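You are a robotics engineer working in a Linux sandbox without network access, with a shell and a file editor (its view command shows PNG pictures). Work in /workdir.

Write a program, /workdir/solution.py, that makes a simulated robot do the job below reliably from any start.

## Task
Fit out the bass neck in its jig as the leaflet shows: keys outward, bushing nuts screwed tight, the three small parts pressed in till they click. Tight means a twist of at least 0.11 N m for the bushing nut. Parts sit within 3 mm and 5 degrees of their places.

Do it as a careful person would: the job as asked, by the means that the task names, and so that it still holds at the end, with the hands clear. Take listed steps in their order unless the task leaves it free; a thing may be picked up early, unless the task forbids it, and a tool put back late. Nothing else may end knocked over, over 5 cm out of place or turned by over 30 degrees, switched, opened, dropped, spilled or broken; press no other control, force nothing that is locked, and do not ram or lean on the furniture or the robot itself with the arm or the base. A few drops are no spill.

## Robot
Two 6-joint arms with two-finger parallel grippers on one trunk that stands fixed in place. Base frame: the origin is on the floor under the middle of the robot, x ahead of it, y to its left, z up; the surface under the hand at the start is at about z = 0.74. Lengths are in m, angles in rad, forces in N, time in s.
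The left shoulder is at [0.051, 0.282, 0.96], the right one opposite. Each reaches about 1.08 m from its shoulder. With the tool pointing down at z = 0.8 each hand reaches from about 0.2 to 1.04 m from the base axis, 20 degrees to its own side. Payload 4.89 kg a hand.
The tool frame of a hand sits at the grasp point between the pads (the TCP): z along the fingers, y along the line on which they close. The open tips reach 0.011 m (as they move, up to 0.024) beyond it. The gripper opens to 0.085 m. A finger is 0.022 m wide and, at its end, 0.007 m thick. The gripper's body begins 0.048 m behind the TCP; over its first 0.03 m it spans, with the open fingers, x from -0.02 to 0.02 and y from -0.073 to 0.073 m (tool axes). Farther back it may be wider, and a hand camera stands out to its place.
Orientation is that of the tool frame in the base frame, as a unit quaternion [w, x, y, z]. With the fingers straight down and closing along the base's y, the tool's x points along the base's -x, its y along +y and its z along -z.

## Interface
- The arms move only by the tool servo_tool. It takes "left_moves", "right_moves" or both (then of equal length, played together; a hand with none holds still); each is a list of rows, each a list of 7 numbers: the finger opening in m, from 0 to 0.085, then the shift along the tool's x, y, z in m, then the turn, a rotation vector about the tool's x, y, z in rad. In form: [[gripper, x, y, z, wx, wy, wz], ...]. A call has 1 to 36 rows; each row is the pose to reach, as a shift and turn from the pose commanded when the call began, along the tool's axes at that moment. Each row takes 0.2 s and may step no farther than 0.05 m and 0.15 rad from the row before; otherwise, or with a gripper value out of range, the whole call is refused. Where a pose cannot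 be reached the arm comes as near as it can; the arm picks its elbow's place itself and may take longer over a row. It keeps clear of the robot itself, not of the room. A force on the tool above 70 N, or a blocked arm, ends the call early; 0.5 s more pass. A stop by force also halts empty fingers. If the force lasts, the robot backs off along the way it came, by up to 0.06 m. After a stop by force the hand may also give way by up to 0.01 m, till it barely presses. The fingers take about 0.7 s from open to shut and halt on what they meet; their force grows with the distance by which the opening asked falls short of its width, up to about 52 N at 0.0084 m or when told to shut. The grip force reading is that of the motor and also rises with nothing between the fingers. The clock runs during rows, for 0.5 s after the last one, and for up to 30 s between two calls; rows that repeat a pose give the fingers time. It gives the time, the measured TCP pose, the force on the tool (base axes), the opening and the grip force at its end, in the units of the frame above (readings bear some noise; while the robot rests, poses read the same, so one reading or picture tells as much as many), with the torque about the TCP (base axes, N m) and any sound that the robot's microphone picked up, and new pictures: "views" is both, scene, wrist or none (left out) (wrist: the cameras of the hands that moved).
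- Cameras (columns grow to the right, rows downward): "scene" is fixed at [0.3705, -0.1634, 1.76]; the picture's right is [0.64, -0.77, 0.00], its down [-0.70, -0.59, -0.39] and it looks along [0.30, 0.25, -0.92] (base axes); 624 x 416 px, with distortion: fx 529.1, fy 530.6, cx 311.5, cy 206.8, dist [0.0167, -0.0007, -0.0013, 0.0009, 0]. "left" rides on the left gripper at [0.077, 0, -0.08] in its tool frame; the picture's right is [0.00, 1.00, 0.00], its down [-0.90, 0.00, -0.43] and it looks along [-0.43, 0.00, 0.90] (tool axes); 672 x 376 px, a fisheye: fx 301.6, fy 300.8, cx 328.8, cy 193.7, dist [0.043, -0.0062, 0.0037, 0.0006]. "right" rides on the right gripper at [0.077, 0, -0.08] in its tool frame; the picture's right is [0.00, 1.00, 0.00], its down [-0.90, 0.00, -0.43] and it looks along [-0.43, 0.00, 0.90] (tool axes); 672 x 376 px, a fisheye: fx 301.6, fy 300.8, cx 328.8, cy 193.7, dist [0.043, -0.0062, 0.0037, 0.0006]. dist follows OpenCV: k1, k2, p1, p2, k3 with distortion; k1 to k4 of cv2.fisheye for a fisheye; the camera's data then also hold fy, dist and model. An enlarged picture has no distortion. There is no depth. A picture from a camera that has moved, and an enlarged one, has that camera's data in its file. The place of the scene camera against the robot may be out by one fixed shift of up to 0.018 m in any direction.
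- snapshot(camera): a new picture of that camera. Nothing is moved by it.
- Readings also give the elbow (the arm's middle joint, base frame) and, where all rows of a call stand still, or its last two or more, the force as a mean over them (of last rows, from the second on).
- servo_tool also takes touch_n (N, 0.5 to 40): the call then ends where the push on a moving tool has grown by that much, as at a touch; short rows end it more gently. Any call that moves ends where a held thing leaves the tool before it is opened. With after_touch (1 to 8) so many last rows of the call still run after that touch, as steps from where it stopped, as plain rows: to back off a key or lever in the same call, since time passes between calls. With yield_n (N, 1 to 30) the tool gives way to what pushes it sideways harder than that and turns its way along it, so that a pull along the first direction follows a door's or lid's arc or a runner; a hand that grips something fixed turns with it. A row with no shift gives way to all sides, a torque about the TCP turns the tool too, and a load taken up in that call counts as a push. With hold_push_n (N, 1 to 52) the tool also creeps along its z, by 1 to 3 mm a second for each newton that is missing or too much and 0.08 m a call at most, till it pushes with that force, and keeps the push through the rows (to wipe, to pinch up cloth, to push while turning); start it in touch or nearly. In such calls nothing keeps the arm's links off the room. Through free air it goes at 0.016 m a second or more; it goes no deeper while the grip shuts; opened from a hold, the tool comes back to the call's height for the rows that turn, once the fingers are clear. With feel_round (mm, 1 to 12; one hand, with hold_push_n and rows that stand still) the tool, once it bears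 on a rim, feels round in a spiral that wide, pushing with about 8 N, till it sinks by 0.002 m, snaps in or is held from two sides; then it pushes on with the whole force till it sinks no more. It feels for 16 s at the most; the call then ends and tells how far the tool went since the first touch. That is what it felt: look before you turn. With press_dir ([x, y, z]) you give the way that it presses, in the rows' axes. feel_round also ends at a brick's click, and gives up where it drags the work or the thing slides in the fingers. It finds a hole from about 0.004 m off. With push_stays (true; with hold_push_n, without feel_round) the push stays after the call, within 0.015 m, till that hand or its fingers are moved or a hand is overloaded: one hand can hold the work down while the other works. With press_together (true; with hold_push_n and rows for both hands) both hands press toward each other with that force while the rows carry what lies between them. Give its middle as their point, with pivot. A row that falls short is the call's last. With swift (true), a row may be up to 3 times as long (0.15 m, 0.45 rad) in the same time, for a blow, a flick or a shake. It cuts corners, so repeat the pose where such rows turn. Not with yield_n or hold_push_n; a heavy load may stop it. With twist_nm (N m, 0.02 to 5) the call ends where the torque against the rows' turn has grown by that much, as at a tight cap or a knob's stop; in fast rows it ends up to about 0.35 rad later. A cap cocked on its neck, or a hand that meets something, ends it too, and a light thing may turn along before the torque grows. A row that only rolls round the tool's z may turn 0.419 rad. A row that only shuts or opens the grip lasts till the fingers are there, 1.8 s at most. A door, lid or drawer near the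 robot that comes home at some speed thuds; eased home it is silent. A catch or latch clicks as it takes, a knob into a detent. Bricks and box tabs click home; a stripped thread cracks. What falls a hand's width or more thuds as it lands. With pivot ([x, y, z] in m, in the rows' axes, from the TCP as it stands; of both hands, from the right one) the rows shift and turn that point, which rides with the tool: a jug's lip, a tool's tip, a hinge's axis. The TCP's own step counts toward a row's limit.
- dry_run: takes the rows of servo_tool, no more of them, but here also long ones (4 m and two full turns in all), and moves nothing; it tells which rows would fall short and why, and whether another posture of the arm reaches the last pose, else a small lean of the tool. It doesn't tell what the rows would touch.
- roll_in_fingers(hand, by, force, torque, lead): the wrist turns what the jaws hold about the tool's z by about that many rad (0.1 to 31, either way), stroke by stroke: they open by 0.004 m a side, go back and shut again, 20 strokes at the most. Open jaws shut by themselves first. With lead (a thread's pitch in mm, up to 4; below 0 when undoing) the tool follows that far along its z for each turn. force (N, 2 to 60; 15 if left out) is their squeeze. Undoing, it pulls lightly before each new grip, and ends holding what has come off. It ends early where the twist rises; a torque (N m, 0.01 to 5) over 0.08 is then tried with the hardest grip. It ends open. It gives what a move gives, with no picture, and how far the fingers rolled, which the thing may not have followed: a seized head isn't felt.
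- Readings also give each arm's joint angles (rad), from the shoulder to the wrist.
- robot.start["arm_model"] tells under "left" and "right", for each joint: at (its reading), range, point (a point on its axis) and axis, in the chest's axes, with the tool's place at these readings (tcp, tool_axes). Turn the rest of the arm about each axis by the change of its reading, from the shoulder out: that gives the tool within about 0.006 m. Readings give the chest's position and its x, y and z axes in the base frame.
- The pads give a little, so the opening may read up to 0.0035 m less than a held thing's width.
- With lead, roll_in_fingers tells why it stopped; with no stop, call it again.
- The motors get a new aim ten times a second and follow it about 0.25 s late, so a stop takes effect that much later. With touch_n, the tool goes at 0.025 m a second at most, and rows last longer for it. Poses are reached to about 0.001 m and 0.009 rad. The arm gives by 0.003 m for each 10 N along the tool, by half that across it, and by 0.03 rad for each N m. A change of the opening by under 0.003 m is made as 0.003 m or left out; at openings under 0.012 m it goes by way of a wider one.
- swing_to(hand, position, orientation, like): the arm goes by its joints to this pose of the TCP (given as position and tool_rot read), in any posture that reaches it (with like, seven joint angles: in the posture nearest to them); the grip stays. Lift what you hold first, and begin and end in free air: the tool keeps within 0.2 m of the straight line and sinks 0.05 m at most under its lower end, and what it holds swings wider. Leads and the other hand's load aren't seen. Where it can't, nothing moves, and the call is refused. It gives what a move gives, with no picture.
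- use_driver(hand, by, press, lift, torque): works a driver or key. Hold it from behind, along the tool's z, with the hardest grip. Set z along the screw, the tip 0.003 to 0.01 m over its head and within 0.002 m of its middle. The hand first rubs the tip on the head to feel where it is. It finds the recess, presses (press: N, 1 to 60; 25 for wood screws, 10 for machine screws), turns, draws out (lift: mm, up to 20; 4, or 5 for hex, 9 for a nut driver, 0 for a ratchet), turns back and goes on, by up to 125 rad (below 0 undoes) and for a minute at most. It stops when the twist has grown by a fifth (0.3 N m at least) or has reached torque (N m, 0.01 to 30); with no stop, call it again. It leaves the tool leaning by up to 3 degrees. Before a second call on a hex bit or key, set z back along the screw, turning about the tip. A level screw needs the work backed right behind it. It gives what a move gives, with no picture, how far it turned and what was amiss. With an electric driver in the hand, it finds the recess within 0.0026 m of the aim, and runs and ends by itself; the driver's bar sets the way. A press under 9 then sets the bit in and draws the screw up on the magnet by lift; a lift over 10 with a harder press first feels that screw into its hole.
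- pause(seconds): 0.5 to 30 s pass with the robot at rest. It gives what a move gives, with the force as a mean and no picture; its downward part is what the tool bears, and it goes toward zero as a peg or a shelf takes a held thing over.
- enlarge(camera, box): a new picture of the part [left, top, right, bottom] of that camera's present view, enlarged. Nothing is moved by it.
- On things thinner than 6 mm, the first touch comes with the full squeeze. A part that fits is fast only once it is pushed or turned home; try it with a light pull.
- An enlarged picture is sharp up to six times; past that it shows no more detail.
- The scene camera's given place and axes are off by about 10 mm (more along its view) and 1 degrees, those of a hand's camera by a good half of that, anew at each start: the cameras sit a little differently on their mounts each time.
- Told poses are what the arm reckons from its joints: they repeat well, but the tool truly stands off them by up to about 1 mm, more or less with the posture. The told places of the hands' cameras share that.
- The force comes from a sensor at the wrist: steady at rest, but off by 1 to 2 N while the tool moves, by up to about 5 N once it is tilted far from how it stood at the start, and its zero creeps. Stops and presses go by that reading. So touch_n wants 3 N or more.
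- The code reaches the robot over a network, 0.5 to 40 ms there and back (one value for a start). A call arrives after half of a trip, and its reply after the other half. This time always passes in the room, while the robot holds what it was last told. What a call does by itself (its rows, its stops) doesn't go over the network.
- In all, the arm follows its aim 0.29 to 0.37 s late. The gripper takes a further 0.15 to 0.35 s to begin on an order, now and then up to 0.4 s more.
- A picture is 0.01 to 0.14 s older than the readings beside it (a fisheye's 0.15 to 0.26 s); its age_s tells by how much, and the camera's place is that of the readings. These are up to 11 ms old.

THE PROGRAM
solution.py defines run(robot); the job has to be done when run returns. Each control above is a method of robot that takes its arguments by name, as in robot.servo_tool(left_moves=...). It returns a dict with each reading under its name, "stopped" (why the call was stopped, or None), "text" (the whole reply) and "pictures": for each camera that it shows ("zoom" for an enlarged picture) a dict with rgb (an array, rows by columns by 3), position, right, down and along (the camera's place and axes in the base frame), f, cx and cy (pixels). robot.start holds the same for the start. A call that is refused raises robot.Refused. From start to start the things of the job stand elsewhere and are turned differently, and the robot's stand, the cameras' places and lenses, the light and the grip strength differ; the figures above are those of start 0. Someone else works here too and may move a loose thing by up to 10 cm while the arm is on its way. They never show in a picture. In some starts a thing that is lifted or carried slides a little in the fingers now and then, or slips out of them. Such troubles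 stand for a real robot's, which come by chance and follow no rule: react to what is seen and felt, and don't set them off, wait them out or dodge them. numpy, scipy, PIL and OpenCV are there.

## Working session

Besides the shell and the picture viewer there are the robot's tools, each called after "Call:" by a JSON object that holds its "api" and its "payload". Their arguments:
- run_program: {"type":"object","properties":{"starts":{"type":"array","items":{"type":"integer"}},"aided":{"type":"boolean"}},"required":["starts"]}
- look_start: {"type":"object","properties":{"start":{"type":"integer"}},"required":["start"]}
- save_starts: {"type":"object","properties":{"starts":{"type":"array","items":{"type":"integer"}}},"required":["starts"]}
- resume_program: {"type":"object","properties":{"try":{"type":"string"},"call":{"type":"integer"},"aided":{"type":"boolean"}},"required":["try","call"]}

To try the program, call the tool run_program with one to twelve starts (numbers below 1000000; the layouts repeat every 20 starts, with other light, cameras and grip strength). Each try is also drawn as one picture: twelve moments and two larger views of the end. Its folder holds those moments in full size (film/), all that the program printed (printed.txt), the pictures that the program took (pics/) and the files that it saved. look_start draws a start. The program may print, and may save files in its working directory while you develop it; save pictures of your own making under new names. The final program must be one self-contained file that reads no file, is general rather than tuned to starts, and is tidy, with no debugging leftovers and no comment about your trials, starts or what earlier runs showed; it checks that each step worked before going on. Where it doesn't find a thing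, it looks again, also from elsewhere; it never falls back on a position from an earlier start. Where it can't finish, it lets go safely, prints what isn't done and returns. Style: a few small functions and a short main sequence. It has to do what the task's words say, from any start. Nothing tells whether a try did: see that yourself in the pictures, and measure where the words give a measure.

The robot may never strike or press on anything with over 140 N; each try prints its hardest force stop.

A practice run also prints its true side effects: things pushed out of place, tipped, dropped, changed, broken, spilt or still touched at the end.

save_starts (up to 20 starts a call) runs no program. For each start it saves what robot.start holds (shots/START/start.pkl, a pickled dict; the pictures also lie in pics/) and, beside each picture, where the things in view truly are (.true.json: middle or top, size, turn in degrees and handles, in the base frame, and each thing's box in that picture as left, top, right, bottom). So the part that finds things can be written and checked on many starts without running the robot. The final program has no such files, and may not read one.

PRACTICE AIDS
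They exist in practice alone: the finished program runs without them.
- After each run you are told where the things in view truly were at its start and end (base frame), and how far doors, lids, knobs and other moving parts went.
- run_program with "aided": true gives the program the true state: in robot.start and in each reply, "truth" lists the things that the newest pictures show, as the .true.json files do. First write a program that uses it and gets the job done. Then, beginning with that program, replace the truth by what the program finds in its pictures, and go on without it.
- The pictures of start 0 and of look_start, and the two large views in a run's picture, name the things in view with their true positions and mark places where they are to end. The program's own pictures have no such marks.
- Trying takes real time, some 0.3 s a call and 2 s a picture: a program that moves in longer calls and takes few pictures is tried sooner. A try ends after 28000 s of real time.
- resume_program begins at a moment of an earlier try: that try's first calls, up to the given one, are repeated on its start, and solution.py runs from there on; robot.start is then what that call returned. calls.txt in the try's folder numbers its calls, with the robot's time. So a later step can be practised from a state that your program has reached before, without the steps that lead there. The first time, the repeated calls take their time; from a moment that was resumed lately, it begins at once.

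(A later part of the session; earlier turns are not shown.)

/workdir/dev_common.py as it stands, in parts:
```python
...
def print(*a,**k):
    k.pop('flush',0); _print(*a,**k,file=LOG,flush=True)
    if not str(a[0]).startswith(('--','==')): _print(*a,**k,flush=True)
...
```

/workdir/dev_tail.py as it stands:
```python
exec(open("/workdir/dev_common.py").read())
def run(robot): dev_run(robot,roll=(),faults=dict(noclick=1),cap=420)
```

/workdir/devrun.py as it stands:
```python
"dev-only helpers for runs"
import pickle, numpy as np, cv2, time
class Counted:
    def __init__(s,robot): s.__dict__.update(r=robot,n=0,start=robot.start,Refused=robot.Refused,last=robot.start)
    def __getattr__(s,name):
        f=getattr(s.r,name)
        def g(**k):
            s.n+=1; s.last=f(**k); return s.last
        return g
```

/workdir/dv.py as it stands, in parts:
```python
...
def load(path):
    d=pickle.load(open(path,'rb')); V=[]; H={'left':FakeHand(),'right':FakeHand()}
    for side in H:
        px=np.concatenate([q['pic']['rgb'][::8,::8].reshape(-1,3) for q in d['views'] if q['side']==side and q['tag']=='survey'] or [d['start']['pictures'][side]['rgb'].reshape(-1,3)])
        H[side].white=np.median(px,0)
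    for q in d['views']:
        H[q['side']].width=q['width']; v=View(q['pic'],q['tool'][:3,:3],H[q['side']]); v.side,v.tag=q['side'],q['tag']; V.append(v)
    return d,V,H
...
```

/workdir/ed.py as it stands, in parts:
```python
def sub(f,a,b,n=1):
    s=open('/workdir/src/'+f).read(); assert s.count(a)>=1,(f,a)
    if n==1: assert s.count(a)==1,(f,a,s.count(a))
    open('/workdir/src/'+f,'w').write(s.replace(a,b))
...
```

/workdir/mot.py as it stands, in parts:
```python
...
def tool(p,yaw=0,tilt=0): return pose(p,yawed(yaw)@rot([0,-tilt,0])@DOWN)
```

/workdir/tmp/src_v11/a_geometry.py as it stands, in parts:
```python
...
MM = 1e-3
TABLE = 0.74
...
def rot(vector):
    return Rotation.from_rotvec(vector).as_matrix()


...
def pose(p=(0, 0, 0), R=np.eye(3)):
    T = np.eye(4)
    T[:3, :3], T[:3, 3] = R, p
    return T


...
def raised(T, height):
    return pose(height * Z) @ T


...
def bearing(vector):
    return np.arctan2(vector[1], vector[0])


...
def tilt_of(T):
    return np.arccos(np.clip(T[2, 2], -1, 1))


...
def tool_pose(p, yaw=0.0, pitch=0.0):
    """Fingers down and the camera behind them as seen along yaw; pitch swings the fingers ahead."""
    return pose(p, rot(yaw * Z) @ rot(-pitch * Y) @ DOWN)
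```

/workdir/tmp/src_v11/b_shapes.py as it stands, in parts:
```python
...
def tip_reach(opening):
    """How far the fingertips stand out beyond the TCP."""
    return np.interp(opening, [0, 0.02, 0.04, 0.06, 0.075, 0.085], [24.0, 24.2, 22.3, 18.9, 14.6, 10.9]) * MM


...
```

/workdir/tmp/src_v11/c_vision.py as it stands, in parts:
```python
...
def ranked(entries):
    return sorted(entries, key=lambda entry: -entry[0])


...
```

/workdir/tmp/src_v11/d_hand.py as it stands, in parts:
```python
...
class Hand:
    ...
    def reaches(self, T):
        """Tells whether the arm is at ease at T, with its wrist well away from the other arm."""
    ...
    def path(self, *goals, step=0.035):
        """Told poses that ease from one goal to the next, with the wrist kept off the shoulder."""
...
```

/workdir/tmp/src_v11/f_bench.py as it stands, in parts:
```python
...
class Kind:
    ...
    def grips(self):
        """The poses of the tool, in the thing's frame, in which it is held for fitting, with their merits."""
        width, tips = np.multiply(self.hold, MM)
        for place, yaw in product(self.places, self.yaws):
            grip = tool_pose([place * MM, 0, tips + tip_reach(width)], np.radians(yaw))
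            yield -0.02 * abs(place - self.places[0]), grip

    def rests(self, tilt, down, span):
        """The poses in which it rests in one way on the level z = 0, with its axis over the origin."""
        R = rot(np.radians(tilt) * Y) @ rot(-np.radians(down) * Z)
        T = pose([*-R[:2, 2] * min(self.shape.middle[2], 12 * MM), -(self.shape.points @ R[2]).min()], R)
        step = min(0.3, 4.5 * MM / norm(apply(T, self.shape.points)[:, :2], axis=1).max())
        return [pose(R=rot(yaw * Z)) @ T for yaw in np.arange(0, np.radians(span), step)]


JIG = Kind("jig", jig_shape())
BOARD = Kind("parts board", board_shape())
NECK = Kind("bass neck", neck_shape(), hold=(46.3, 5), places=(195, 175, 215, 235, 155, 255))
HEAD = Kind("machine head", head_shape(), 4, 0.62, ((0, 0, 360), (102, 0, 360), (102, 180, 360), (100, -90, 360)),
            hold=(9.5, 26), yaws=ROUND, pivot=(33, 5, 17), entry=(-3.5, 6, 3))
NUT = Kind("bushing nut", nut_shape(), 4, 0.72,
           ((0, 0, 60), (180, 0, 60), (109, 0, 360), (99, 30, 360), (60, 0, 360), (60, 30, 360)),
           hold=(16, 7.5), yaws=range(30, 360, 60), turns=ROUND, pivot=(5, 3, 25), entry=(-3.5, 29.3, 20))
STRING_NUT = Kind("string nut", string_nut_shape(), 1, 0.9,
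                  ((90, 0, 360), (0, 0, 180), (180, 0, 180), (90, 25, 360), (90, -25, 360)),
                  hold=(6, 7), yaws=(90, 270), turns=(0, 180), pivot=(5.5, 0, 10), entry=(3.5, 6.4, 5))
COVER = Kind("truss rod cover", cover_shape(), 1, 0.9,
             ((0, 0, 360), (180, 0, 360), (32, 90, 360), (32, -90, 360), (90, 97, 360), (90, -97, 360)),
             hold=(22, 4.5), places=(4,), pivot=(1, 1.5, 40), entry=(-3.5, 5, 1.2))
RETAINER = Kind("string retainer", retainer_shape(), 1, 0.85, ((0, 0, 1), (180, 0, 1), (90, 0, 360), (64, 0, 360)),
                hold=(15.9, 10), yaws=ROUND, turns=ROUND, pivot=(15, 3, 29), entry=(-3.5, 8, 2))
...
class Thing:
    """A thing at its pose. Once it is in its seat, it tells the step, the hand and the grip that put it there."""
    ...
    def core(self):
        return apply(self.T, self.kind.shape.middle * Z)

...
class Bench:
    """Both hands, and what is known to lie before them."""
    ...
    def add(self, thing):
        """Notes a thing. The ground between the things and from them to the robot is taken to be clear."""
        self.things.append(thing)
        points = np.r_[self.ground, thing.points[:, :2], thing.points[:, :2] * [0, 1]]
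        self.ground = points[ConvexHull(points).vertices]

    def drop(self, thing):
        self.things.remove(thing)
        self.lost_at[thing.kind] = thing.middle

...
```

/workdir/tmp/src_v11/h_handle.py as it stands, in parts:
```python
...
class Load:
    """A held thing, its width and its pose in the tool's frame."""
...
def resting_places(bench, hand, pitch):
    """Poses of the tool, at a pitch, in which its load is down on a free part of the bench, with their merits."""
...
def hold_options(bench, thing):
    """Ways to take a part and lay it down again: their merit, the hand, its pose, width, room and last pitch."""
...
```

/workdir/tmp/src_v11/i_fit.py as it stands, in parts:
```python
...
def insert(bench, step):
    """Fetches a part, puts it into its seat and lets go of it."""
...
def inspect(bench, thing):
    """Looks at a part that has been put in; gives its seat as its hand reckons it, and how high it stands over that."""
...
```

```bash
cd /workdir && python3 fp.py 045_start175 show 0.75 3 630 676 718 781 1176 1189 && cp tmp/a.png tmp/a175.png; sed -n 660,740p runs/045_start175/calls.txt | awk '{printf "%s|", $0}'; echo; sed -n 1095,1115p runs/045_start175/calls.txt | awk '{printf "%s|", $0}'; echo; cat mk.sh dev_common.py | head -150
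```

```text
660 1440.6 s servo_tool|661 1441.9 s servo_tool|662 1441.9 s enlarge|663 1441.9 s enlarge|664 1443.3 s servo_tool|665 1444.4 s servo_tool|666 1445.5 s servo_tool|667 1446.5 s servo_tool|668 1447.6 s servo_tool|669 1448.7 s servo_tool|670 1449.8 s servo_tool|671 1450.8 s servo_tool|672 1451.9 s servo_tool|673 1454.2 s servo_tool|674 1455.5 s servo_tool|675 1456.5 s servo_tool|676 1457.6 s servo_tool|677 1458.7 s servo_tool|678 1459.8 s servo_tool|679 1460.8 s servo_tool|680 1461.9 s servo_tool|681 1463.0 s servo_tool|682 1464.1 s servo_tool|683 1528.8 s roll_in_fingers|684 1530.1 s servo_tool|685 1531.2 s servo_tool|686 1532.2 s servo_tool|687 1533.3 s servo_tool|688 1534.4 s servo_tool|689 1535.5 s servo_tool|690 1536.5 s servo_tool|691 1537.6 s servo_tool|692 1538.7 s servo_tool|693 1580.0 s roll_in_fingers|694 1581.9 s servo_tool|695 1583.0 s servo_tool|696 1651.4 s roll_in_fingers|697 1652.7 s servo_tool|698 1653.7 s servo_tool|699 1654.8 s servo_tool|700 1655.9 s servo_tool|701 1657.0 s servo_tool|702 1658.0 s servo_tool|703 1659.1 s servo_tool|704 1660.2 s servo_tool|705 1661.2 s servo_tool|706 1732.2 s roll_in_fingers|707 1733.5 s servo_tool|708 1799.3 s roll_in_fingers|709 1800.5 s servo_tool|710 1801.6 s servo_tool|711 1802.7 s servo_tool|712 1803.8 s servo_tool|713 1804.8 s servo_tool|714 1805.9 s servo_tool|715 1807.0 s servo_tool|716 1808.1 s servo_tool|717 1809.1 s servo_tool|718 1880.7 s roll_in_fingers|719 1882.4 s servo_tool|720 1887.1 s servo_tool|721 1890.2 s servo_tool|722 1890.2 s enlarge|723 1890.2 s enlarge|724 1891.2 s servo_tool|725 1892.5 s servo_tool|726 1893.8 s servo_tool|727 1893.8 s enlarge|728 1893.8 s enlarge|729 1895.2 s servo_tool|730 1896.2 s servo_tool|731 1897.3 s servo_tool|732 1898.4 s servo_tool|733 1899.5 s servo_tool|734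 1900.5 s servo_tool|735 1901.6 s servo_tool|736 1902.7 s servo_tool|737 1903.8 s servo_tool|738 1906.2 s servo_tool|739 1907.5 s servo_tool|740 1936.3 s roll_in_fingers|
1095 5396.7 s roll_in_fingers|1096 5398.4 s servo_tool|1097 5403.0 s servo_tool|1098 5406.3 s servo_tool|1099 5406.3 s enlarge|1100 5406.4 s enlarge|1101 5407.4 s servo_tool|1102 5408.6 s servo_tool|1103 5409.9 s servo_tool|1104 5409.9 s enlarge|1105 5410.0 s enlarge|1106 5411.4 s servo_tool|1107 5413.8 s servo_tool|1108 5415.1 s servo_tool|1109 5459.3 s roll_in_fingers|1110 5460.9 s servo_tool|1111 5462.4 s servo_tool|1112 5462.4 s enlarge|1113 5462.5 s enlarge|1114 5465.6 s servo_tool|1115 5465.6 s enlarge|
#!/bin/bash
# usage: mk.sh "args of dev_run"
cd /workdir; printf 'exec(open("/workdir/dev_common.py").read())\ndef run(robot): dev_run(robot,%s)\n' "$1" > dev_tail.py; python3 build.py dev_tail.py; python3 -c "import prog"
import sys, pickle, time, json, os; sys.path.insert(0,'/workdir')
from devrun import Counted
from dv import sheet, draw, cut
cv2.setNumThreads(1)
KINDS={k.name:k for k in (JIG,BOARD,NECK,*PARTS)}
COUNT=[0]; STOP=[None]
class Enough(BaseException): pass
def checkpoint(b):
    n=b.hands[0].robot.n; k=COUNT[0]; COUNT[0]+=1
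    pickle.dump(dict(n=n,ground=b.ground,lost_at={k.name:v for k,v in b.lost_at.items()},start=START[0],hands=[{k:v for k,v in h.__dict__.items() if k not in('robot','load','reply')}|dict(reply={k:v for k,v in h.reply.items() if k not in('pictures','truth')}) for h in b.hands],
        things=[(t.kind.name,t.T,t.step and LEAFLET.index(t.step),t.hand and b.hands.index(t.hand),t.grip,t.done) for t in b.things]),open(f'state{k:02d}.pkl','wb'))
    print(f'== state {k} at call {n}, real {time.time()-T0:.0f} s, cpu {time.process_time():.0f} s, sim {b.hands[0].robot.last.get("time_s")}',flush=True)
    if STOP[0] is not None and (not to_do(b) or LEAFLET.index(to_do(b)[0])>=STOP[0]): raise Enough
def load_state(robot,path):
    d=pickle.load(open(f'/workdir/runs/{path}.pkl','rb')); b=Bench.__new__(Bench); b.hands=[]; robot.start=START[0]=d['start']; robot.n=d['n']
    for q in d['hands']:
        h=Hand.__new__(Hand); h.__dict__.update(q); h.robot=robot; h.load=None; b.hands.append(h)
    b.things=[Thing(KINDS[t[0]],t[1],None if t[2] is None else LEAFLET[t[2]],None if t[3] is None else b.hands[t[3]],t[4],t[5] if len(t)>5 else t[2] is not None) for t in d['things']]
    b.failed_at=[]; b.sought_at=[]; b.vain_searches=0; b.ground=d['ground']; L=d['lost_at']
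    b.lost_at={KINDS[k]:v for k,v in L.items()} if isinstance(L,dict) else {k:L for k in PARTS if L is not None}
    b.lost_at.update({KINDS[k]:np.array(v) for k,v in LOSTS.get(path,{}).items()})
    return b
LOSTS={}
START=[None]; T0=time.time(); PATIENCE=2
def snap(name,views,items,others=()):
    for v in views: cv2.imwrite(f'd{v.n:03d}_{name}.jpg',draw(v,items,others=others)[...,::-1])
LOG=open('log.txt','w'); _print=print
def log(*a,**k): _print('   ',*a,**k,file=LOG,flush=True)
def print(*a,**k):
    k.pop('flush',0); _print(*a,**k,file=LOG,flush=True)
    if not str(a[0]).startswith(('--','==')): _print(*a,**k,flush=True)
REC=[]; CAP=[480]
_look=Hand.look
def _rec(self,target,span):
    if len(REC)>CAP[0]: raise Enough
    v=_look(self,target,span); v.side=self.side
    cv2.imwrite(f'v{len(REC):03d}.png',v.rgb[...,::-1],[cv2.IMWRITE_PNG_COMPRESSION,1])
    REC.append(dict(f=v.f,centre=v.centre,told_tool=v.told_tool,on_tool=v.on_tool,width=self.width,world=self.world,mount=self.mount,side=self.side,target=np.array(target),span=span,call=self.robot.n,
        truth=self.robot.last.get('truth')))
    v.n=len(REC)-1; pickle.dump(REC,open('views.pkl','wb')); return v
Hand.look=_rec
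def only_put(bench,step):
    nut=bench.used_for(step) or insert(bench,step); inspect(bench,nut); nut.done=True
# practice only: let a load fall on its way, to try the recovery
FAULTS={}; LOST=[None]; CARRIES={}
_carry=carry
def carry(bench,hand,goal):
    name=hand.load.thing.kind.name; CARRIES[name]=k=CARRIES.get(name,0)+1
    share=FAULTS.get(name,{}).get(k)
    if share is None: return _carry(bench,hand,goal)
    G=goal@inv(hand.load.held); bench.park(bench.hands[hand is bench.hands[0]])
    if share<0:
        C=[tool_pose([x,y,TABLE+.075],np.radians(a),np.radians(p)) for p in (-115,-105,-95,-85) for x in (.4,.45,.55,.65,.75) for y in (-.3,-.2,-.4,-.1,0,.1,.2,.3) for a in range(0,360,15)]
        M=next(T for T in C if hand.reaches(T) and bench.clearance(T,.03)>.015 and bench.exposure(T,.03)<.05); print('-- tumble',pp(M))
        hand.rise(.2); hand.move(raised(M,.2)); hand.move(M,touch_n=10,rest=2)
    elif share>1:
        _carry(bench,hand,goal); hand.rise(-(share-1)*.017)
    elif share>0:
        a,b=hand.coordinates(hand.T),hand.coordinates(G); c=a+(b-a)*share; M=pose(c[:3],rot(c[3:6])@rot(c[6]*Z)@DOWN)
        lift=bench.headroom(hand); hand.skim(raised(M,max(0,lift(M))),lift)
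    keep,load=hand.opening,hand.load; hand.load=None; hand.grip(load.width+.014); hand.grip(keep); hand.load=load
    if share<0: hand.rise(.2); hand.move(tool_pose(hand.T[:3,3],0))
    print(f'PRACTICE DROP of {name} at',mm(hand.T[:3,3]))
    raise Trouble(f'the {name} has slipped out')
def many(rng):
    def share(): return float(rng.choice([rng.uniform(0,1),rng.uniform(.7,1),rng.uniform(1,2)]))
    return {'bushing nut':{int(k):share() for k in rng.choice(np.arange(1,8),3,replace=False)},
            'string nut':{1:share(),3:share()},'truss rod cover':{1:share(),3:share()},'string retainer':{1:share(),3:share()}}
def flips(rng):
    F=many(rng); F['truss rod cover']={1:-1,4:float(rng.uniform(1,2))}; return F
def heads(rng):
    return {'machine head':{int(k):float(rng.choice([rng.uniform(0,1),rng.uniform(.8,1.5)])) for k in rng.choice(np.arange(1,6),2,replace=False)}}
def mixed(rng):
    def share(): return float(rng.choice([rng.uniform(0,1),rng.uniform(.7,1),rng.uniform(1,2)]))
    return {'bass neck':{1:float(rng.uniform(.1,1))},'machine head':{int(rng.integers(2,5)):float(rng.uniform(.7,1.5))},'bushing nut':{int(k):share() for k in rng.choice(np.arange(1,6),2,replace=False)},
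            str(rng.choice(['string nut','truss rod cover','string retainer'])):{1:share()}}
ONCE=set(); _press=press; _sight=sight
def press(part,*a):
    if FAULTS.get('noclick') and part.kind is not STRING_NUT and part.kind not in ONCE: ONCE.add(part.kind); print('PRACTICE no press of',part.kind.name); return
    _press(part,*a)
def sight(bench,hand,base,seat):
    G=_sight(bench,hand,base,seat)
    if FAULTS.get('noclick') and hand.load.thing.kind is STRING_NUT and STRING_NUT not in ONCE:
        ONCE.add(STRING_NUT); H=hand.load.held; hand.load.held=pose(2.9*MM*X)@turned(H,.016*Z,-.29*Y); print('PRACTICE false tip'); return G@H@inv(hand.load.held)
    return G
def dev_run(robot,resume=None,roll=(5,6,7,8),stop=None,faults=None,cap=480):
    robot=Counted(robot); STOP[0]=stop; CAP[0]=cap
    key=round(float(robot.start['left_position'][0]),4)
    if callable(faults): faults=faults(np.random.default_rng(int(key*1e4)))
    FAULTS.update(faults or {}); print('-- faults',FAULTS)
    for k,s in enumerate(LEAFLET):
        if s.kind is NUT and k not in roll: s.do=only_put
    try:
        if isinstance(resume,list):
            def off(p):
                q=pickle.load(open(f'/workdir/runs/{p}.pkl','rb'))['hands'][0]['reply']
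                return sum(norm(np.subtract(q[k],robot.start[k])) for k in ('left_position','right_position'))
            resume=min(resume,key=off); print('-- resumed',resume,off(resume))
        if resume: b=load_state(robot,resume); ok=True
        else:
            START[0]={k:v for k,v in robot.start.items() if k!='truth'}
            b=Bench(robot); ok=attempt(b,take_stock) or attempt(b,take_stock); checkpoint(b)
        if ok: work(b)
    except Enough: pass
    attempt(b,withdraw)
    print('RESULT left:',[LEAFLET.index(s) for s in to_do(b)],f'real {time.time()-T0:.0f} s')
```

View /workdir/tmp/a175.png

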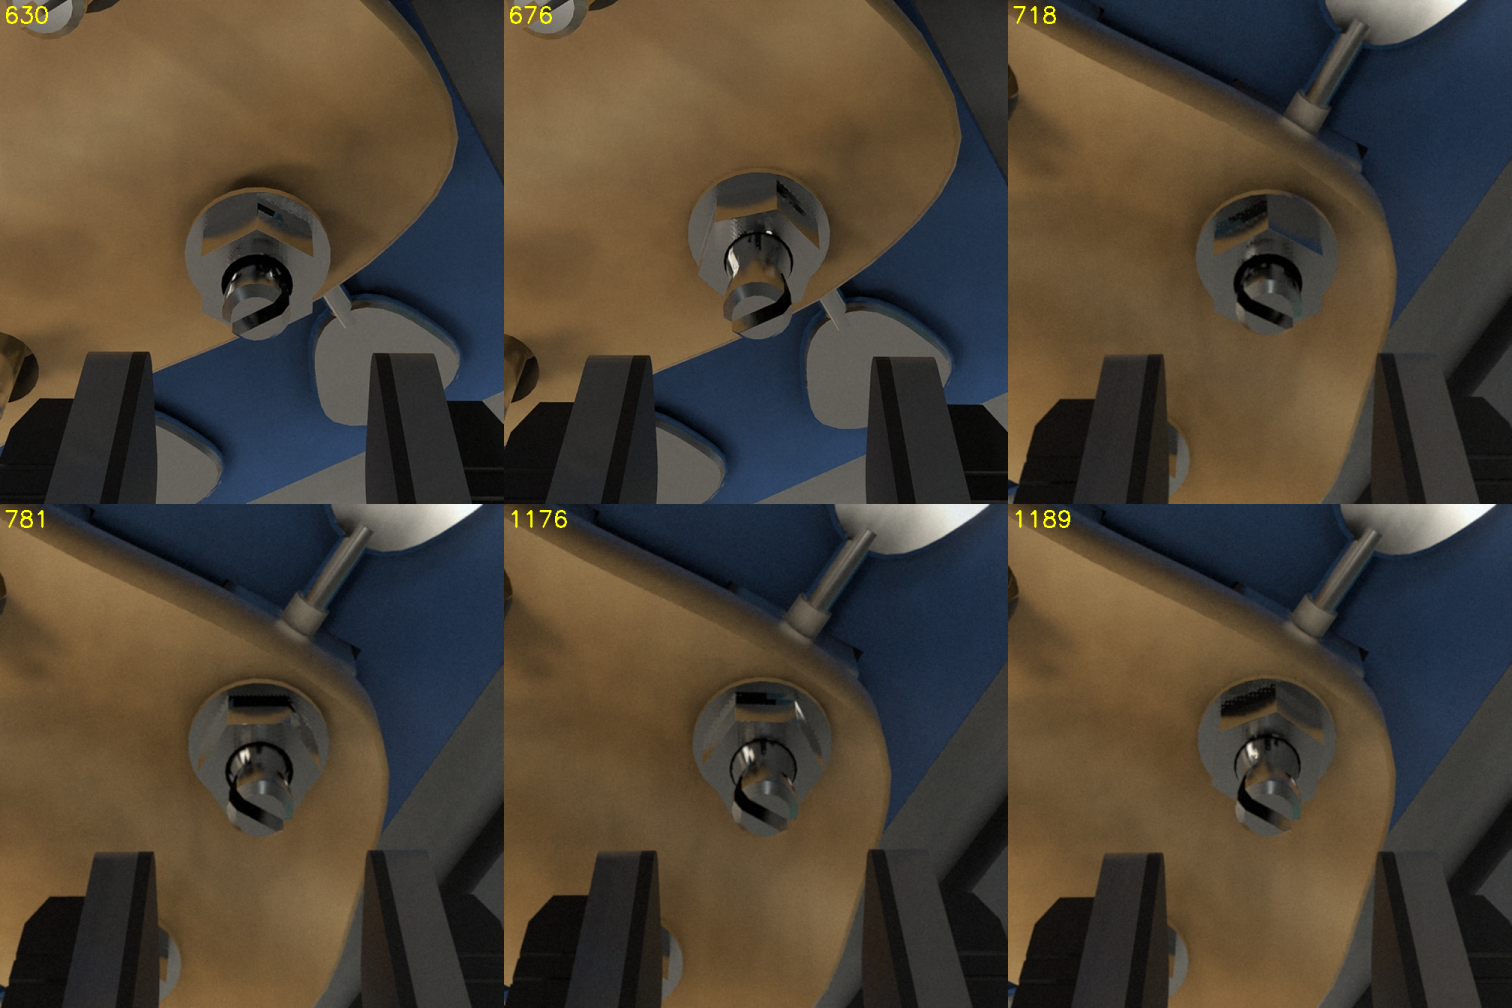

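```bash
cd /workdir && grep -h -i "roll" runs/03[5-9]*/log.txt runs/04[0-2]*/log.txt 2>/dev/null | cut -c1-330 | sed 's/[0-9.]\+/N/g' | sort | uniq -c | sort -rn | head -12; grep -h -i "roll" runs/0*/log.txt | cut -c1-400 | tail -8; grep -n "def roll" -A8 src/*.py; grep -n "def screw_nut" -A20 src/i_fit.py; grep -n "def pinches" -A40 src/*.py; cat devrun.py | head -40
cat > solution.py <<'E'
import numpy as np
def show(r):
    print({k: r[k] for k in r if k.startswith('left_') and 'joint' not in k and 'elbow' not in k}); print('STOP', r.get('stopped')); print('TEXT', r.get('text'), flush=True)
def run(robot):
    show(robot.start)
    for k in range(2):
        show(robot.roll_in_fingers(hand='left', by=31, lead=1.0, torque=0.16))
    show(robot.roll_in_fingers(hand='left', by=3, lead=1.0, torque=0.16, force=50))
E
```

```text
      4     rolled N None 
      2     rolled N the twist at the wrist rose to the torque asked for 
    rolled 15.708 None 
    rolled 3.526 the twist at the wrist rose to the torque asked for 
    rolled 18.675 None 
    rolled 15.708 None 
    rolled 3.176 the twist at the wrist rose to the torque asked for 
    rolled 18.151 None 
    rolled 15.708 None 
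    rolled 3.944 the twist at the wrist rose to the torque asked for 
src/d_hand.py:181:    def roll(self, by, **options):
src/d_hand.py-182-        """Turns what the fingers hold; tells whether it has come tight."""
src/d_hand.py-183-        self.reply = self.robot.roll_in_fingers(hand=self.side, by=by, **options)
src/d_hand.py-184-        self.opening, self.commanded = self.width, self.told
src/d_hand.py-185-        log("rolled", self.reply.get("fingers rolled"), self.reply["stopped"], self.reply.get("heard", ""))  #D
src/d_hand.py-186-        return "rose to the torque" in str(self.reply["stopped"])
src/d_hand.py-187-
src/d_hand.py-188-    def grip(self, opening):
src/d_hand.py-189-        self.opening = float(np.clip(opening, 0, OPEN))
161:def screw_nut(bench, step):
162-    nut = bench.used_for(step) or insert(bench, step)
163-    seat, height = inspect(bench, nut)
164-    hand, goal = nut.hand, seat @ nut.grip
165-    hand.settle(raised(goal, 0.036))
166-    hand.touch_down(goal[2, 3] + max(height, 2 * MM), step=4 * MM)
167-    for _ in range(6):
168-        hand.settle(pose([*goal[:2, 3], min(hand.T[2, 3], goal[2, 3] + max(height, 2 * MM))], hand.T[:3, :3]))
169-        tight, height = hand.roll(31, lead=1.0, torque=TIGHT), 3 * MM
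170-        if tight:
171-            break
172-    hand.rise(0.04)
173-    if inspect(bench, nut)[1] > PROUD or not tight:
174-        raise Trouble("the bushing nut has not come down tight")
175-    nut.done = True
176-
177-
178-def press(part, seat, height):
179-    """Presses with shut fingers, harder and harder, till the part clicks."""
180-    hand, crown = part.hand, apply(seat, part.kind.shape.points[:, 2].max() * Z)
181-    home = pose(crown + tip_reach(0) * Z, (seat @ part.grip)[:3, :3])
src/h_handle.py:160:def pinches(thing, ahead):
src/h_handle.py-161-    """Ways to take a part from straight above and to leave it as it lies. Where there is little room,
src/h_handle.py-162-    the fingers may stand off its middle, and at a yaw counted from ahead rather than square to it."""
src/h_handle.py-163-    tilt = tilt_of(thing.T)
src/h_handle.py-164-    own = bearing(thing.T[:3, 2 if UPRIGHT < tilt < INVERTED else 0])
src/h_handle.py-165-    any_way = thing.kind.is_round and not UPRIGHT < tilt < INVERTED
src/h_handle.py-166-    yaws = np.r_[own + np.radians(range(0, 360, 90)), ahead + np.radians(range(0, 360, 15))]
src/h_handle.py-167-    usual = thing.T[2, 3] + thing.kind.hold[1] * MM if tilt < UPRIGHT else thing.core[2] - 3 * MM
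src/h_handle.py-168-    heights = {usual, np.clip(thing.points[:, 2].max() - 4 * MM, usual, usual + 4 * MM)}
src/h_handle.py-169-    for yaw, aside, tips in product(yaws, np.linspace(-7 * MM, 7 * MM, 5), heights):
src/h_handle.py-170-        askew = abs(np.sin(2 * (yaw - own))) * (not any_way)
src/h_handle.py-171-        for worth, T, width in closing(thing, tool_pose([*thing.core[:2], tips], yaw) @ pose(aside * X)):
src/h_handle.py-172-            yield worth - askew - 30 * abs(aside) - 40 * (tips - usual), T, width, 0
src/h_handle.py-173-
src/h_handle.py-174-
src/h_handle.py-175-def hold_options(bench, thing):
src/h_handle.py-176-    """Ways to take a part and lay it down again: their merit, the hand, its pose, width, room and last pitch."""
src/h_handle.py-177-    holds = [*pinches(thing, yaw_of(bench.one(JIG).T)), *(turning_holds(thing) if tilt_of(thing.T) > UPRIGHT else ())]
src/h_handle.py-178-    options = []
src/h_handle.py-179-    for (worth, T, width, pitch), hand, room in product(ranked(holds), bench.hands, (ROOM, 2.5 * MM)):
src/h_handle.py-180-        if worth > top(options):
src/h_handle.py-181-            options.append((worth + bench.ease(hand, T, width + 2 * room), hand, T, width, room, pitch))
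src/h_handle.py-182-    return options
src/h_handle.py-183-
src/h_handle.py-184-
src/h_handle.py-185-def shift(bench, thing):
src/h_handle.py-186-    """Brings a part to a free place, and nearer to upright if it can."""
src/h_handle.py-187-    options = hold_options(bench, thing)
src/h_handle.py-188-    if top(options) == -np.inf:
src/h_handle.py-189-        bench.give_up(thing)
src/h_handle.py-190-    hand, T, width, room, pitch = best(options, f"the {thing.kind.name} cannot be gripped")
src/h_handle.py-191-    pick(bench, hand, thing, inv(thing.T) @ T, width, room, low=pitch != 0)
src/h_handle.py-192-    set_down(bench, hand, pitch)
src/h_handle.py-193-
src/h_handle.py-194-
src/h_handle.py-195-def handovers(bench, neck):
src/h_handle.py-196-    """Ways to pass the upturned neck on: their merit, the hands, their grips, and its poses down, on edge and up."""
src/h_handle.py-197-    def rated(hand, grips, *poses):
src/h_handle.py-198-        return [(worth + sum(bench.ease(hand, T @ grip, opening) for T in poses), grip) for worth, grip in grips]
src/h_handle.py-199-
src/h_handle.py-200-    opening, place = NECK.hold[0] * MM + 2 * ROOM, [bench.one(JIG).T[0, 3] - 0.08, -0.05, TABLE + 0.2]
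"dev-only helpers for runs"
import pickle, numpy as np, cv2, time
class Counted:
    def __init__(s,robot): s.__dict__.update(r=robot,n=0,start=robot.start,Refused=robot.Refused,last=robot.start)
    def __getattr__(s,name):
        f=getattr(s.r,name)
        def g(**k):
            s.n+=1; s.last=f(**k); return s.last
        return g
```

Call:
{"api": "resume_program", "payload": {"try": "045_start175", "call": 739, "aided": true}}

```text
start 175: the program ran to its end; ended at 1915 s after 3 calls; force stops 0; side effects: none; picture: runs/046_start175/film.png
truly, at the start (base frame, m): bass neck middle [0.76, -0.342, 0.752], turned -86.0 degrees; machine head middle [0.41, -0.209, 0.766], turned 93.0 degrees; machine head middle [0.54, -0.307, 0.766], turned -152.0 degrees; machine head middle [0.457, -0.435, 0.766], turned 70.0 degrees; machine head middle [0.441, -0.126, 0.766], turned -6.0 degrees; bushing nut middle [0.71, 0.11, 0.75], turned -176.0 degrees; bushing nut middle [0.428, -0.044, 0.748], turned -49.0 degrees; bushing nut middle [0.61, -0.151, 0.76], turned -172.0 degrees; bushing nut middle [0.623, 0.22, 0.748], turned 33.0 degrees; string nut middle [0.47, 0.046, 0.743], turned 87.0 degrees; truss rod cover middle [0.311, -0.138, 0.744], turned 13.0 degrees; string retainer middle [0.461, 0.085, 0.749], turned -132.0 degrees; parts board middle [0.595, 0.145, 0.749], turned -90.0 degrees
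truly, at the end (base frame, m): bass neck middle [0.612, -0.188, 0.785], turned -90.0 degrees; machine head middle [0.564, 0.029, 0.785], turned 87.0 degrees; machine head middle [0.66, -0.024, 0.785], turned -92.0 degrees; machine head middle [0.564, -0.024, 0.785], turned 90.0 degrees; machine head middle [0.66, 0.027, 0.785], turned -93.0 degrees; bushing nut middle [0.372, 0.102, 0.75], turned 76.0 degrees; bushing nut middle [0.587, 0.028, 0.791], turned -30.0 degrees; bushing nut middle [0.473, -0.148, 0.748], turned -150.0 degrees; bushing nut middle [0.637, 0.028, 0.789], turned -76.0 degrees; string nut middle [0.47, 0.046, 0.743], turned 87.0 degrees; truss rod cover middle [0.311, -0.138, 0.744], turned 13.0 degrees; string retainer middle [0.461, 0.085, 0.749], turned -132.0 degrees; parts board middle [0.595, 0.145, 0.749], turned -90.0 degrees; scrap tray middle [0.57, 0.705, 0.752], turned -90.0 degrees; bass pickup middle [0.56, 0.815, 0.753], turned -90.0 degrees; bass body middle [0.636, 0.428, 0.767], turned -90.0 degrees
0.0, 0.0, 1.0]]
fingers rolled: 0.0
strokes: 0
stopped: the jaws are shut, and hold nothing
{'left_position': [0.4233, 0.6016, 1.0517], 'left_tool_rot': [-0.002, 0.001, 1.0, 0.001], 'left_contact_force': [-0.5, -0.7, 0.1], 'left_mean force': [-0.4, -0.58, -0.11], 'left_wrist_torque': [0.11, -0.09, 0.02], 'left_grip_width': 0.0, 'left_grip_force': 25.5}
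STOP the jaws are shut, and hold nothing
TEXT time_s: 1912.4
left_position: [0.4233, 0.6016, 1.0517]
left_tool_rot: [-0.002, 0.001, 1.0, 0.001]
left_contact_force: [-0.5, -0.7, 0.1]
left_mean force: [-0.4, -0.58, -0.11]
left_wrist_torque: [0.11, -0.09, 0.02]
left_grip_width: 0.0
left_grip_force: 25.5
left_joint angles: [-0.798, -0.237, 0.0, 2.012, 1.773, 1.574, -0.799]
left_elbow: [-0.005, 0.3441, 1.373]
right_position: [0.587, 0.0276, 0.8192]
right_tool_rot: [0.0, -0.253, 0.967, -0.002]
right_contact_force: [-0.4, 0.2, 0.1]
right_mean force: [-0.5, 0.16, 0.17]
right_wrist_torque: [-0.02, -0.08, 0.01]
right_grip_width: 0.0248
right_grip_force: 0.0
right_joint angles: [0.51, 0.667, 0.0, 1.538, 2.204, 1.574, -0.002]
right_elbow: [0.2859, -0.285, 1.294]
chest position: [-0.0001, 0.0, 0.9599]
chest axes: [[1.0, 0.0, 0.0], [0.0, 1.0, 0.0], [0.0, 0.0, 1.0]]
fingers rolled: 0.0
strokes: 0
stopped: the jaws are shut, and hold nothing
{'left_position': [0.4233, 0.6016, 1.0517], 'left_tool_rot': [-0.002, 0.001, 1.0, 0.001], 'left_contact_force': [-0.5, -0.5, -0.2], 'left_mean force': [-0.4, -0.57, -0.08], 'left_wrist_torque': [0.09, -0.08, 0.02], 'left_grip_width': 0.0, 'left_grip_force': 26.1}
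STOP the jaws are shut, and hold nothing
TEXT time_s: 1914.6
left_position: [0.4233, 0.6016, 1.0517]
left_tool_rot: [-0.002, 0.001, 1.0, 0.001]
left_contact_force: [-0.5, -0.5, -0.2]
left_mean force: [-0.4, -0.57, -0.08]
left_wrist_torque: [0.09, -0.08, 0.02]
left_grip_width: 0.0
left_grip_force: 26.1
left_joint angles: [-0.798, -0.237, 0.0, 2.012, 1.773, 1.574, -0.799]
left_elbow: [-0.005, 0.3441, 1.373]
right_position: [0.587, 0.0276, 0.8192]
right_tool_rot: [0.0, -0.253, 0.967, -0.002]
right_contact_force: [-0.3, 0.2, 0.0]
right_mean force: [-0.49, 0.13, 0.17]
right_wrist_torque: [-0.03, -0.08, 0.0]
right_grip_width: 0.0248
right_grip_force: 0.0
right_joint angles: [0.51, 0.667, 0.0, 1.538, 2.204, 1.574, -0.002]
right_elbow: [0.2859, -0.285, 1.294]
chest position: [-0.0001, 0.0, 0.9599]
chest axes: [[1.0, 0.0, 0.0], [0.0, 1.0, 0.0], [0.0, 0.0, 1.0]]
fingers rolled: 0.0
strokes: 0
stopped: the jaws are shut, and hold nothing
```

```bash
cd /workdir && cp solution.py tmp/probe175.py && cp tmp/final_v3.py solution.py
```

```text
(no output)
```

```bash
cd /workdir && cat > solution.py <<'E'
import numpy as np
def show(r):
    print([r['right_' + k] for k in ('position', 'tool_rot', 'contact_force', 'wrist_torque', 'grip_width')], r.get('fingers rolled'), r.get('strokes'), r.get('stopped'), r.get('heard'), flush=True)
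def run(robot):
    show(robot.start)
    show(robot.roll_in_fingers(hand='right', by=5, lead=1.0, torque=0.16))
    show(robot.roll_in_fingers(hand='right', by=16, lead=1.0, torque=0.16, force=40))
E
```

```text
(no output)
```

Call:
{"api": "resume_program", "payload": {"try": "045_start175", "call": 739, "aided": true}}

```text
start 175: the program ran to its end; ended at 1970 s after 2 calls; force stops 0; side effects: machine head is still touched; head bushing is still touched; picture: runs/047_start175/film.png
truly, at the start (base frame, m): bass neck middle [0.76, -0.342, 0.752], turned -86.0 degrees; machine head middle [0.41, -0.209, 0.766], turned 93.0 degrees; machine head middle [0.54, -0.307, 0.766], turned -152.0 degrees; machine head middle [0.457, -0.435, 0.766], turned 70.0 degrees; machine head middle [0.441, -0.126, 0.766], turned -6.0 degrees; bushing nut middle [0.71, 0.11, 0.75], turned -176.0 degrees; bushing nut middle [0.428, -0.044, 0.748], turned -49.0 degrees; bushing nut middle [0.61, -0.151, 0.76], turned -172.0 degrees; bushing nut middle [0.623, 0.22, 0.748], turned 33.0 degrees; string nut middle [0.47, 0.046, 0.743], turned 87.0 degrees; truss rod cover middle [0.311, -0.138, 0.744], turned 13.0 degrees; string retainer middle [0.461, 0.085, 0.749], turned -132.0 degrees; parts board middle [0.595, 0.145, 0.749], turned -90.0 degrees
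truly, at the end (base frame, m): bass neck middle [0.613, -0.188, 0.785], turned -90.0 degrees; machine head middle [0.564, 0.028, 0.784], turned 89.0 degrees; machine head middle [0.66, -0.024, 0.784], turned -92.0 degrees; machine head middle [0.564, -0.024, 0.785], turned 90.0 degrees; machine head middle [0.66, 0.027, 0.785], turned -92.0 degrees; bushing nut middle [0.372, 0.102, 0.75], turned 76.0 degrees; bushing nut middle [0.587, 0.028, 0.789], turned 8.0 degrees; bushing nut middle [0.473, -0.148, 0.748], turned -150.0 degrees; bushing nut middle [0.637, 0.028, 0.789], turned -76.0 degrees; string nut middle [0.47, 0.046, 0.743], turned 87.0 degrees; string retainer middle [0.461, 0.085, 0.749], turned -132.0 degrees; parts board middle [0.595, 0.145, 0.749], turned -90.0 degrees; scrap tray middle [0.57, 0.705, 0.752], turned -90.0 degrees; bass pickup middle [0.56, 0.815, 0.753], turned -90.0 degrees; bass body middle [0.636, 0.428, 0.767], turned -90.0 degrees; bass neck leaflet middle [0.933, -0.265, 0.879], turned -89.0 degrees
[[0.587, 0.0276, 0.8193], [0.0, -0.253, 0.967, -0.002], [-0.7, 0.1, 0.2], [0.0, -0.13, 0.01], 0.0248] None None None None
[[0.5871, 0.0281, 0.8188], [0.005, 0.622, 0.783, -0.007], [-0.3, -0.1, -0.1], [0.02, -0.1, -0.01], 0.0281] 4.992 3 None None
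[[0.5874, 0.0295, 0.8205], [0.0, -0.522, 0.853, -0.009], [0.6, 0.5, -0.3], [-0.01, -0.06, -0.01], 0.0092] 6.981 3 the grip shut on nothing None
```

```bash
cd /workdir && cp tmp/final_v3.py solution.py
```

```text
(no output)
```

```bash
cd /workdir && for r in runs/04[345]_start*; do echo $r $(ls -l --time-style=+%H:%M $r/pics | awk 'NR>1{print $6}' | sort | sed -n '1p;$p') $(stat -c %y $r/calls.txt | cut -c12-16); done
python3 - <<'E'
from ed import sub
import inspect; print(inspect.getsource(sub))
E
grep -n "arcsin(-hand" src/*.py; grep -n "def tilt_of" -B2 -A4 src/a_geometry.py
```

```text
runs/043_start141 00:00 00:00 00:00
runs/043_start143 00:00 00:00 00:00
runs/043_start144 00:00 00:00 00:00
runs/043_start145 00:00 00:00 00:00
runs/043_start146 00:00 00:00 00:00
runs/043_start159 00:00 00:00 00:00
runs/044_start148 00:00 00:00 00:00
runs/044_start149 00:00 00:00 00:00
runs/044_start150 00:00 00:00 00:00
runs/044_start152 00:00 00:00 00:00
runs/044_start153 00:00 00:00 00:00
runs/044_start154 00:00 00:00 00:00
runs/045_start156 00:00 00:00 00:00
runs/045_start157 00:00 00:00 00:00
runs/045_start160 00:00 00:00 00:00
runs/045_start162 00:00 00:00 00:00
runs/045_start167 00:00 00:00 00:00
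runs/045_start171 00:00 00:00 00:00
runs/045_start175 00:00 00:00 00:00
runs/045_start178 00:00 00:00 00:00
def sub(f,a,b,n=1):
    s=open('/workdir/src/'+f).read(); assert s.count(a)>=1,(f,a)
    if n==1: assert s.count(a)==1,(f,a,s.count(a))
    open('/workdir/src/'+f,'w').write(s.replace(a,b))

src/h_handle.py:244:            set_down(bench, hand, np.arcsin(-hand.T[2, 0]))
82-
83-
84:def tilt_of(T):
85-    return np.arccos(np.clip(T[2, 2], -1, 1))
86-
87-
88-def gap(A, B):
```

```bash
cd /workdir && python3 - <<'E'
from ed import sub
sub('a_geometry.py', '''def gap(A, B):''', '''def pitch_of(tool):
    return np.arcsin(-tool[2, 0])


def gap(A, B):''')
sub('h_handle.py', 'np.arcsin(-hand.T[2, 0])', 'pitch_of(hand.T)')
sub('h_handle.py', '''    """Ways to take a part from straight above and to leave it as it lies. Where there is little room,
    the fingers may stand off its middle, and at a yaw counted from ahead rather than square to it."""''',
'''    """Ways to take a part from above and to leave it as it lies. Where there is little room, the fingers may stand
    off its middle, and at a yaw counted from ahead rather than square to it. Far out, the hand has to lean."""''')
sub('h_handle.py', '''    for yaw, aside, tips in product(yaws, np.linspace(-7 * MM, 7 * MM, 5), heights):''',
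'''    for yaw, aside, tips, lean in product(yaws, np.linspace(-7 * MM, 7 * MM, 5), heights, (0, 0.3, 0.6)):''')
sub('h_handle.py', '''tool_pose([*thing.core[:2], tips], yaw) @ pose(aside * X)):
            yield worth - askew - 30 * abs(aside) - 40 * (tips - usual), T, width, 0''',
'''tool_pose([*thing.core[:2], tips], yaw, lean) @ pose(aside * X)):
            yield worth - askew - 30 * abs(aside) - 40 * (tips - usual) - 10 * lean, T, width, lean''')
sub('h_handle.py', 'low=pitch != 0)', 'low=abs(pitch - pitch_of(T)) > 0.01)')
sub('i_fit.py', '''def screw_nut(bench, step):''', '''def screwing_pose(nut, seat):
    """The tool upright on a nut's axis and well down its sides, however the nut sat in the fingers that brought it."""
    T, (width, tips) = seat @ nut.grip, np.multiply(NUT.hold, MM)
    across = T[:3, 1] * [1, 1, 0]
    place = seat[:3, 3] + across * (across @ (T - seat)[:3, 3]) + (tips + tip_reach(width)) * Z
    return tool_pose(place, bearing(across) - np.pi / 2)


def screw_nut(bench, step):''')
sub('i_fit.py', 'hand, goal = nut.hand, seat @ nut.grip', 'hand, goal = nut.hand, screwing_pose(nut, seat)')
E
python3 build.py final && cp solution.py tmp/final_v4.py && awk 'length>120' solution.py; cat > t71.py <<'E'
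import pickle, types, time, sys
sys.path.insert(0,'tmp')
from final_v4 import *
st = pickle.load(open('shots/17/start.pkl','rb'))
def make(kind, T):
    b = Bench(types.SimpleNamespace(start=st))
    at = lambda x, y, a: pose([x, y, TABLE], rot(np.radians(a) * Z))
    b.add(Thing(JIG, at(.662, .102, -90))); b.add(Thing(NECK, at(.8, -.04, -91))); b.add(Thing(BOARD, at(.69, .275, -87)))
    for k, x, y in ((HEAD,.492,-.132),(HEAD,.569,-.32),(HEAD,.665,-.37),(NUT,.526,0),(NUT,.526,.243),(COVER,.44,.091),(RETAINER,.496,-.057)): b.add(Thing(k, at(x, y, 30)))
    t = Thing(kind, T); b.add(t); return b, t
for kind, lie, x, yaw in ((HEAD,0,.96,-108),(HEAD,0,1.0,20),(NUT,0,.96,10),(COVER,0,.95,50),(COVER,0,.95,90),(STRING_NUT,0,.95,50),(STRING_NUT,0,.95,0),(RETAINER,0,.97,0),(NUT,0,.5,10)):
    T = pose([x, .114, TABLE], rot(np.radians(yaw) * Z)) @ kind.rests(*kind.lies[lie])[0]
    b, t = make(kind, T); t0 = time.time(); o = ranked(hold_options(b, t))[0]
    print(kind.name, x, yaw, '->', round(o[0], 2), o[1].side, (o[2][:3, 3] * 1e3).round(), 'yaw', np.degrees(bearing(o[2][:3, 1]) - np.pi / 2).round(), 'w', round(o[3] * 1e3, 1), 'pitch', round(o[5], 2), round(pitch_of(o[2]), 2),
          'up', o[1].reaches(raised(o[2], .045)), f'{time.time() - t0:.0f}s', end=' ')
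    if o[0] > -np.inf:
        h = o[1]; b.drop(t); h.load = Load(t, o[3], inv(o[2]) @ t.T); w, P = ranked(resting_places(b, h, o[5]))[0]; L = P @ h.load.held
        print('down', round(w, 2), (L[:3, 3] * 1e3).round(1), round(tilt_of(L), 2))
    else: print()
seat = pose([.587, .028, .7817], rot(-np.pi / 2 * Z))
for w, g in list(NUT.grips())[:3]:
    print(np.round(gap(screwing_pose(Thing(NUT, seat, grip=g), seat), seat @ g), 5), (screwing_pose(Thing(NUT, seat, grip=g @ pose([.002, .0003, -.003], rot(.1 * Y))), seat)[:3, 3] * 1e3).round(2))
E
python3 t71.py; cat > solution.py <<'E'
import numpy as np
def show(r):
    print([r['right_' + k] for k in ('position', 'tool_rot', 'contact_force', 'wrist_torque', 'grip_width')], r.get('fingers rolled'), r.get('strokes'), r.get('stopped'), r.get('heard'), flush=True)
def run(robot):
    show(robot.servo_tool(right_moves=[[0.025, 0, 0, 0.003, 0, 0, 0]] * 3, views='none'))
    show(robot.roll_in_fingers(hand='right', by=31, lead=1.0, torque=0.16))
E
```

```text
machine head 0.96 -108 -> -3.0 left [953. 116. 789.] yaw -18.0 w 9.5 pitch 0.3 0.3 up True 6s down 4.03 [399.1 202.  740. ] 0.0
machine head 1.0 20 -> -3.05 left [993. 116. 789.] yaw -15.0 w 9.5 pitch 0.3 0.3 up False 6s down 4.03 [424.  179.2 740. ] 0.0
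bushing nut 0.96 10 -> -3.01 left [953. 113. 771.] yaw 10.0 w 18.5 pitch 0.3 0.3 up True 5s down 4.03 [422. 202. 740.] 0.0
truss rod cover 0.95 50 -> -3.56 left [944. 118. 766.] yaw -40.0 w 34.2 pitch 0.3 0.3 up True 3s down 4.03 [422.  202.9 740. ] 0.0
truss rod cover 0.95 90 -> -3.02 left [943. 113. 766.] yaw 0.0 w 34.2 pitch 0.3 0.3 up True 2s down 4.03 [422.  202.9 740. ] 0.0
string nut 0.95 50 -> -3.73 left [948. 112. 764.] yaw 45.0 w 43.5 pitch 0.3 0.3 up True 5s down 4.03 [416.5 201.5 743.2] 1.57
string nut 0.95 0 -> -3.29 left [947. 114. 764.] yaw 0.0 w 42.8 pitch 0.3 0.3 up True 5s down 4.03 [416.5 202.  743.2] 1.57
string retainer 0.97 0 -> -3.01 left [963. 112. 773.] yaw 15.0 w 15.9 pitch 0.3 0.3 up True 5s down 4.03 [422. 202. 740.] 0.0
bushing nut 0.5 10 -> -0.0 left [500. 114. 772.] yaw -15.0 w 16.8 pitch 0 -0.0 up True 0s down 4.04 [422. 202. 740.] 0.0
[0. 0.] [587.26  28.15 813.36]
[0. 0.] [587.    28.3  813.36]
[0. 0.] [586.74  28.15 813.36]
```

Call:
{"api": "resume_program", "payload": {"try": "045_start175", "call": 739, "aided": true}}

```text
start 175: the program ran to its end; ended at 1969 s after 2 calls; force stops 0; side effects: none; picture: runs/048_start175/film.png
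truly, at the start (base frame, m): bass neck middle [0.76, -0.342, 0.752], turned -86.0 degrees; machine head middle [0.41, -0.209, 0.766], turned 93.0 degrees; machine head middle [0.54, -0.307, 0.766], turned -152.0 degrees; machine head middle [0.457, -0.435, 0.766], turned 70.0 degrees; machine head middle [0.441, -0.126, 0.766], turned -6.0 degrees; bushing nut middle [0.71, 0.11, 0.75], turned -176.0 degrees; bushing nut middle [0.428, -0.044, 0.748], turned -49.0 degrees; bushing nut middle [0.61, -0.151, 0.76], turned -172.0 degrees; bushing nut middle [0.623, 0.22, 0.748], turned 33.0 degrees; string nut middle [0.47, 0.046, 0.743], turned 87.0 degrees; truss rod cover middle [0.311, -0.138, 0.744], turned 13.0 degrees; string retainer middle [0.461, 0.085, 0.749], turned -132.0 degrees; parts board middle [0.595, 0.145, 0.749], turned -90.0 degrees
truly, at the end (base frame, m): bass neck middle [0.612, -0.188, 0.785], turned -90.0 degrees; machine head middle [0.564, 0.028, 0.785], turned 88.0 degrees; machine head middle [0.66, -0.024, 0.785], turned -92.0 degrees; machine head middle [0.564, -0.024, 0.785], turned 90.0 degrees; machine head middle [0.66, 0.027, 0.785], turned -93.0 degrees; bushing nut middle [0.372, 0.102, 0.75], turned 76.0 degrees; bushing nut middle [0.587, 0.028, 0.789], turned -67.0 degrees; bushing nut middle [0.473, -0.148, 0.748], turned -150.0 degrees; bushing nut middle [0.637, 0.028, 0.789], turned -76.0 degrees; string nut middle [0.47, 0.046, 0.743], turned 87.0 degrees; string retainer middle [0.461, 0.085, 0.749], turned -132.0 degrees; parts board middle [0.595, 0.145, 0.749], turned -90.0 degrees; scrap tray middle [0.57, 0.705, 0.752], turned -90.0 degrees; bass pickup middle [0.56, 0.815, 0.753], turned -90.0 degrees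; bass body middle [0.636, 0.428, 0.767], turned -90.0 degrees; bass neck leaflet middle [0.933, -0.265, 0.879], turned -89.0 degrees
[[0.5869, 0.0276, 0.8162], [0.0, -0.253, 0.967, -0.002], [-0.4, 0.1, 0.3], [-0.01, -0.08, 0.0], 0.0248] None None None None
[[0.5866, 0.0283, 0.8157], [0.005, -0.212, 0.977, -0.009], [-0.6, 0.4, -0.5], [-0.08, -0.13, -0.01], 0.0284] 13.299 7 the twist at the wrist rose to the torque asked for None
```

```bash
cd /workdir && cp tmp/final_v4.py solution.py
```

```text
(no output)
```

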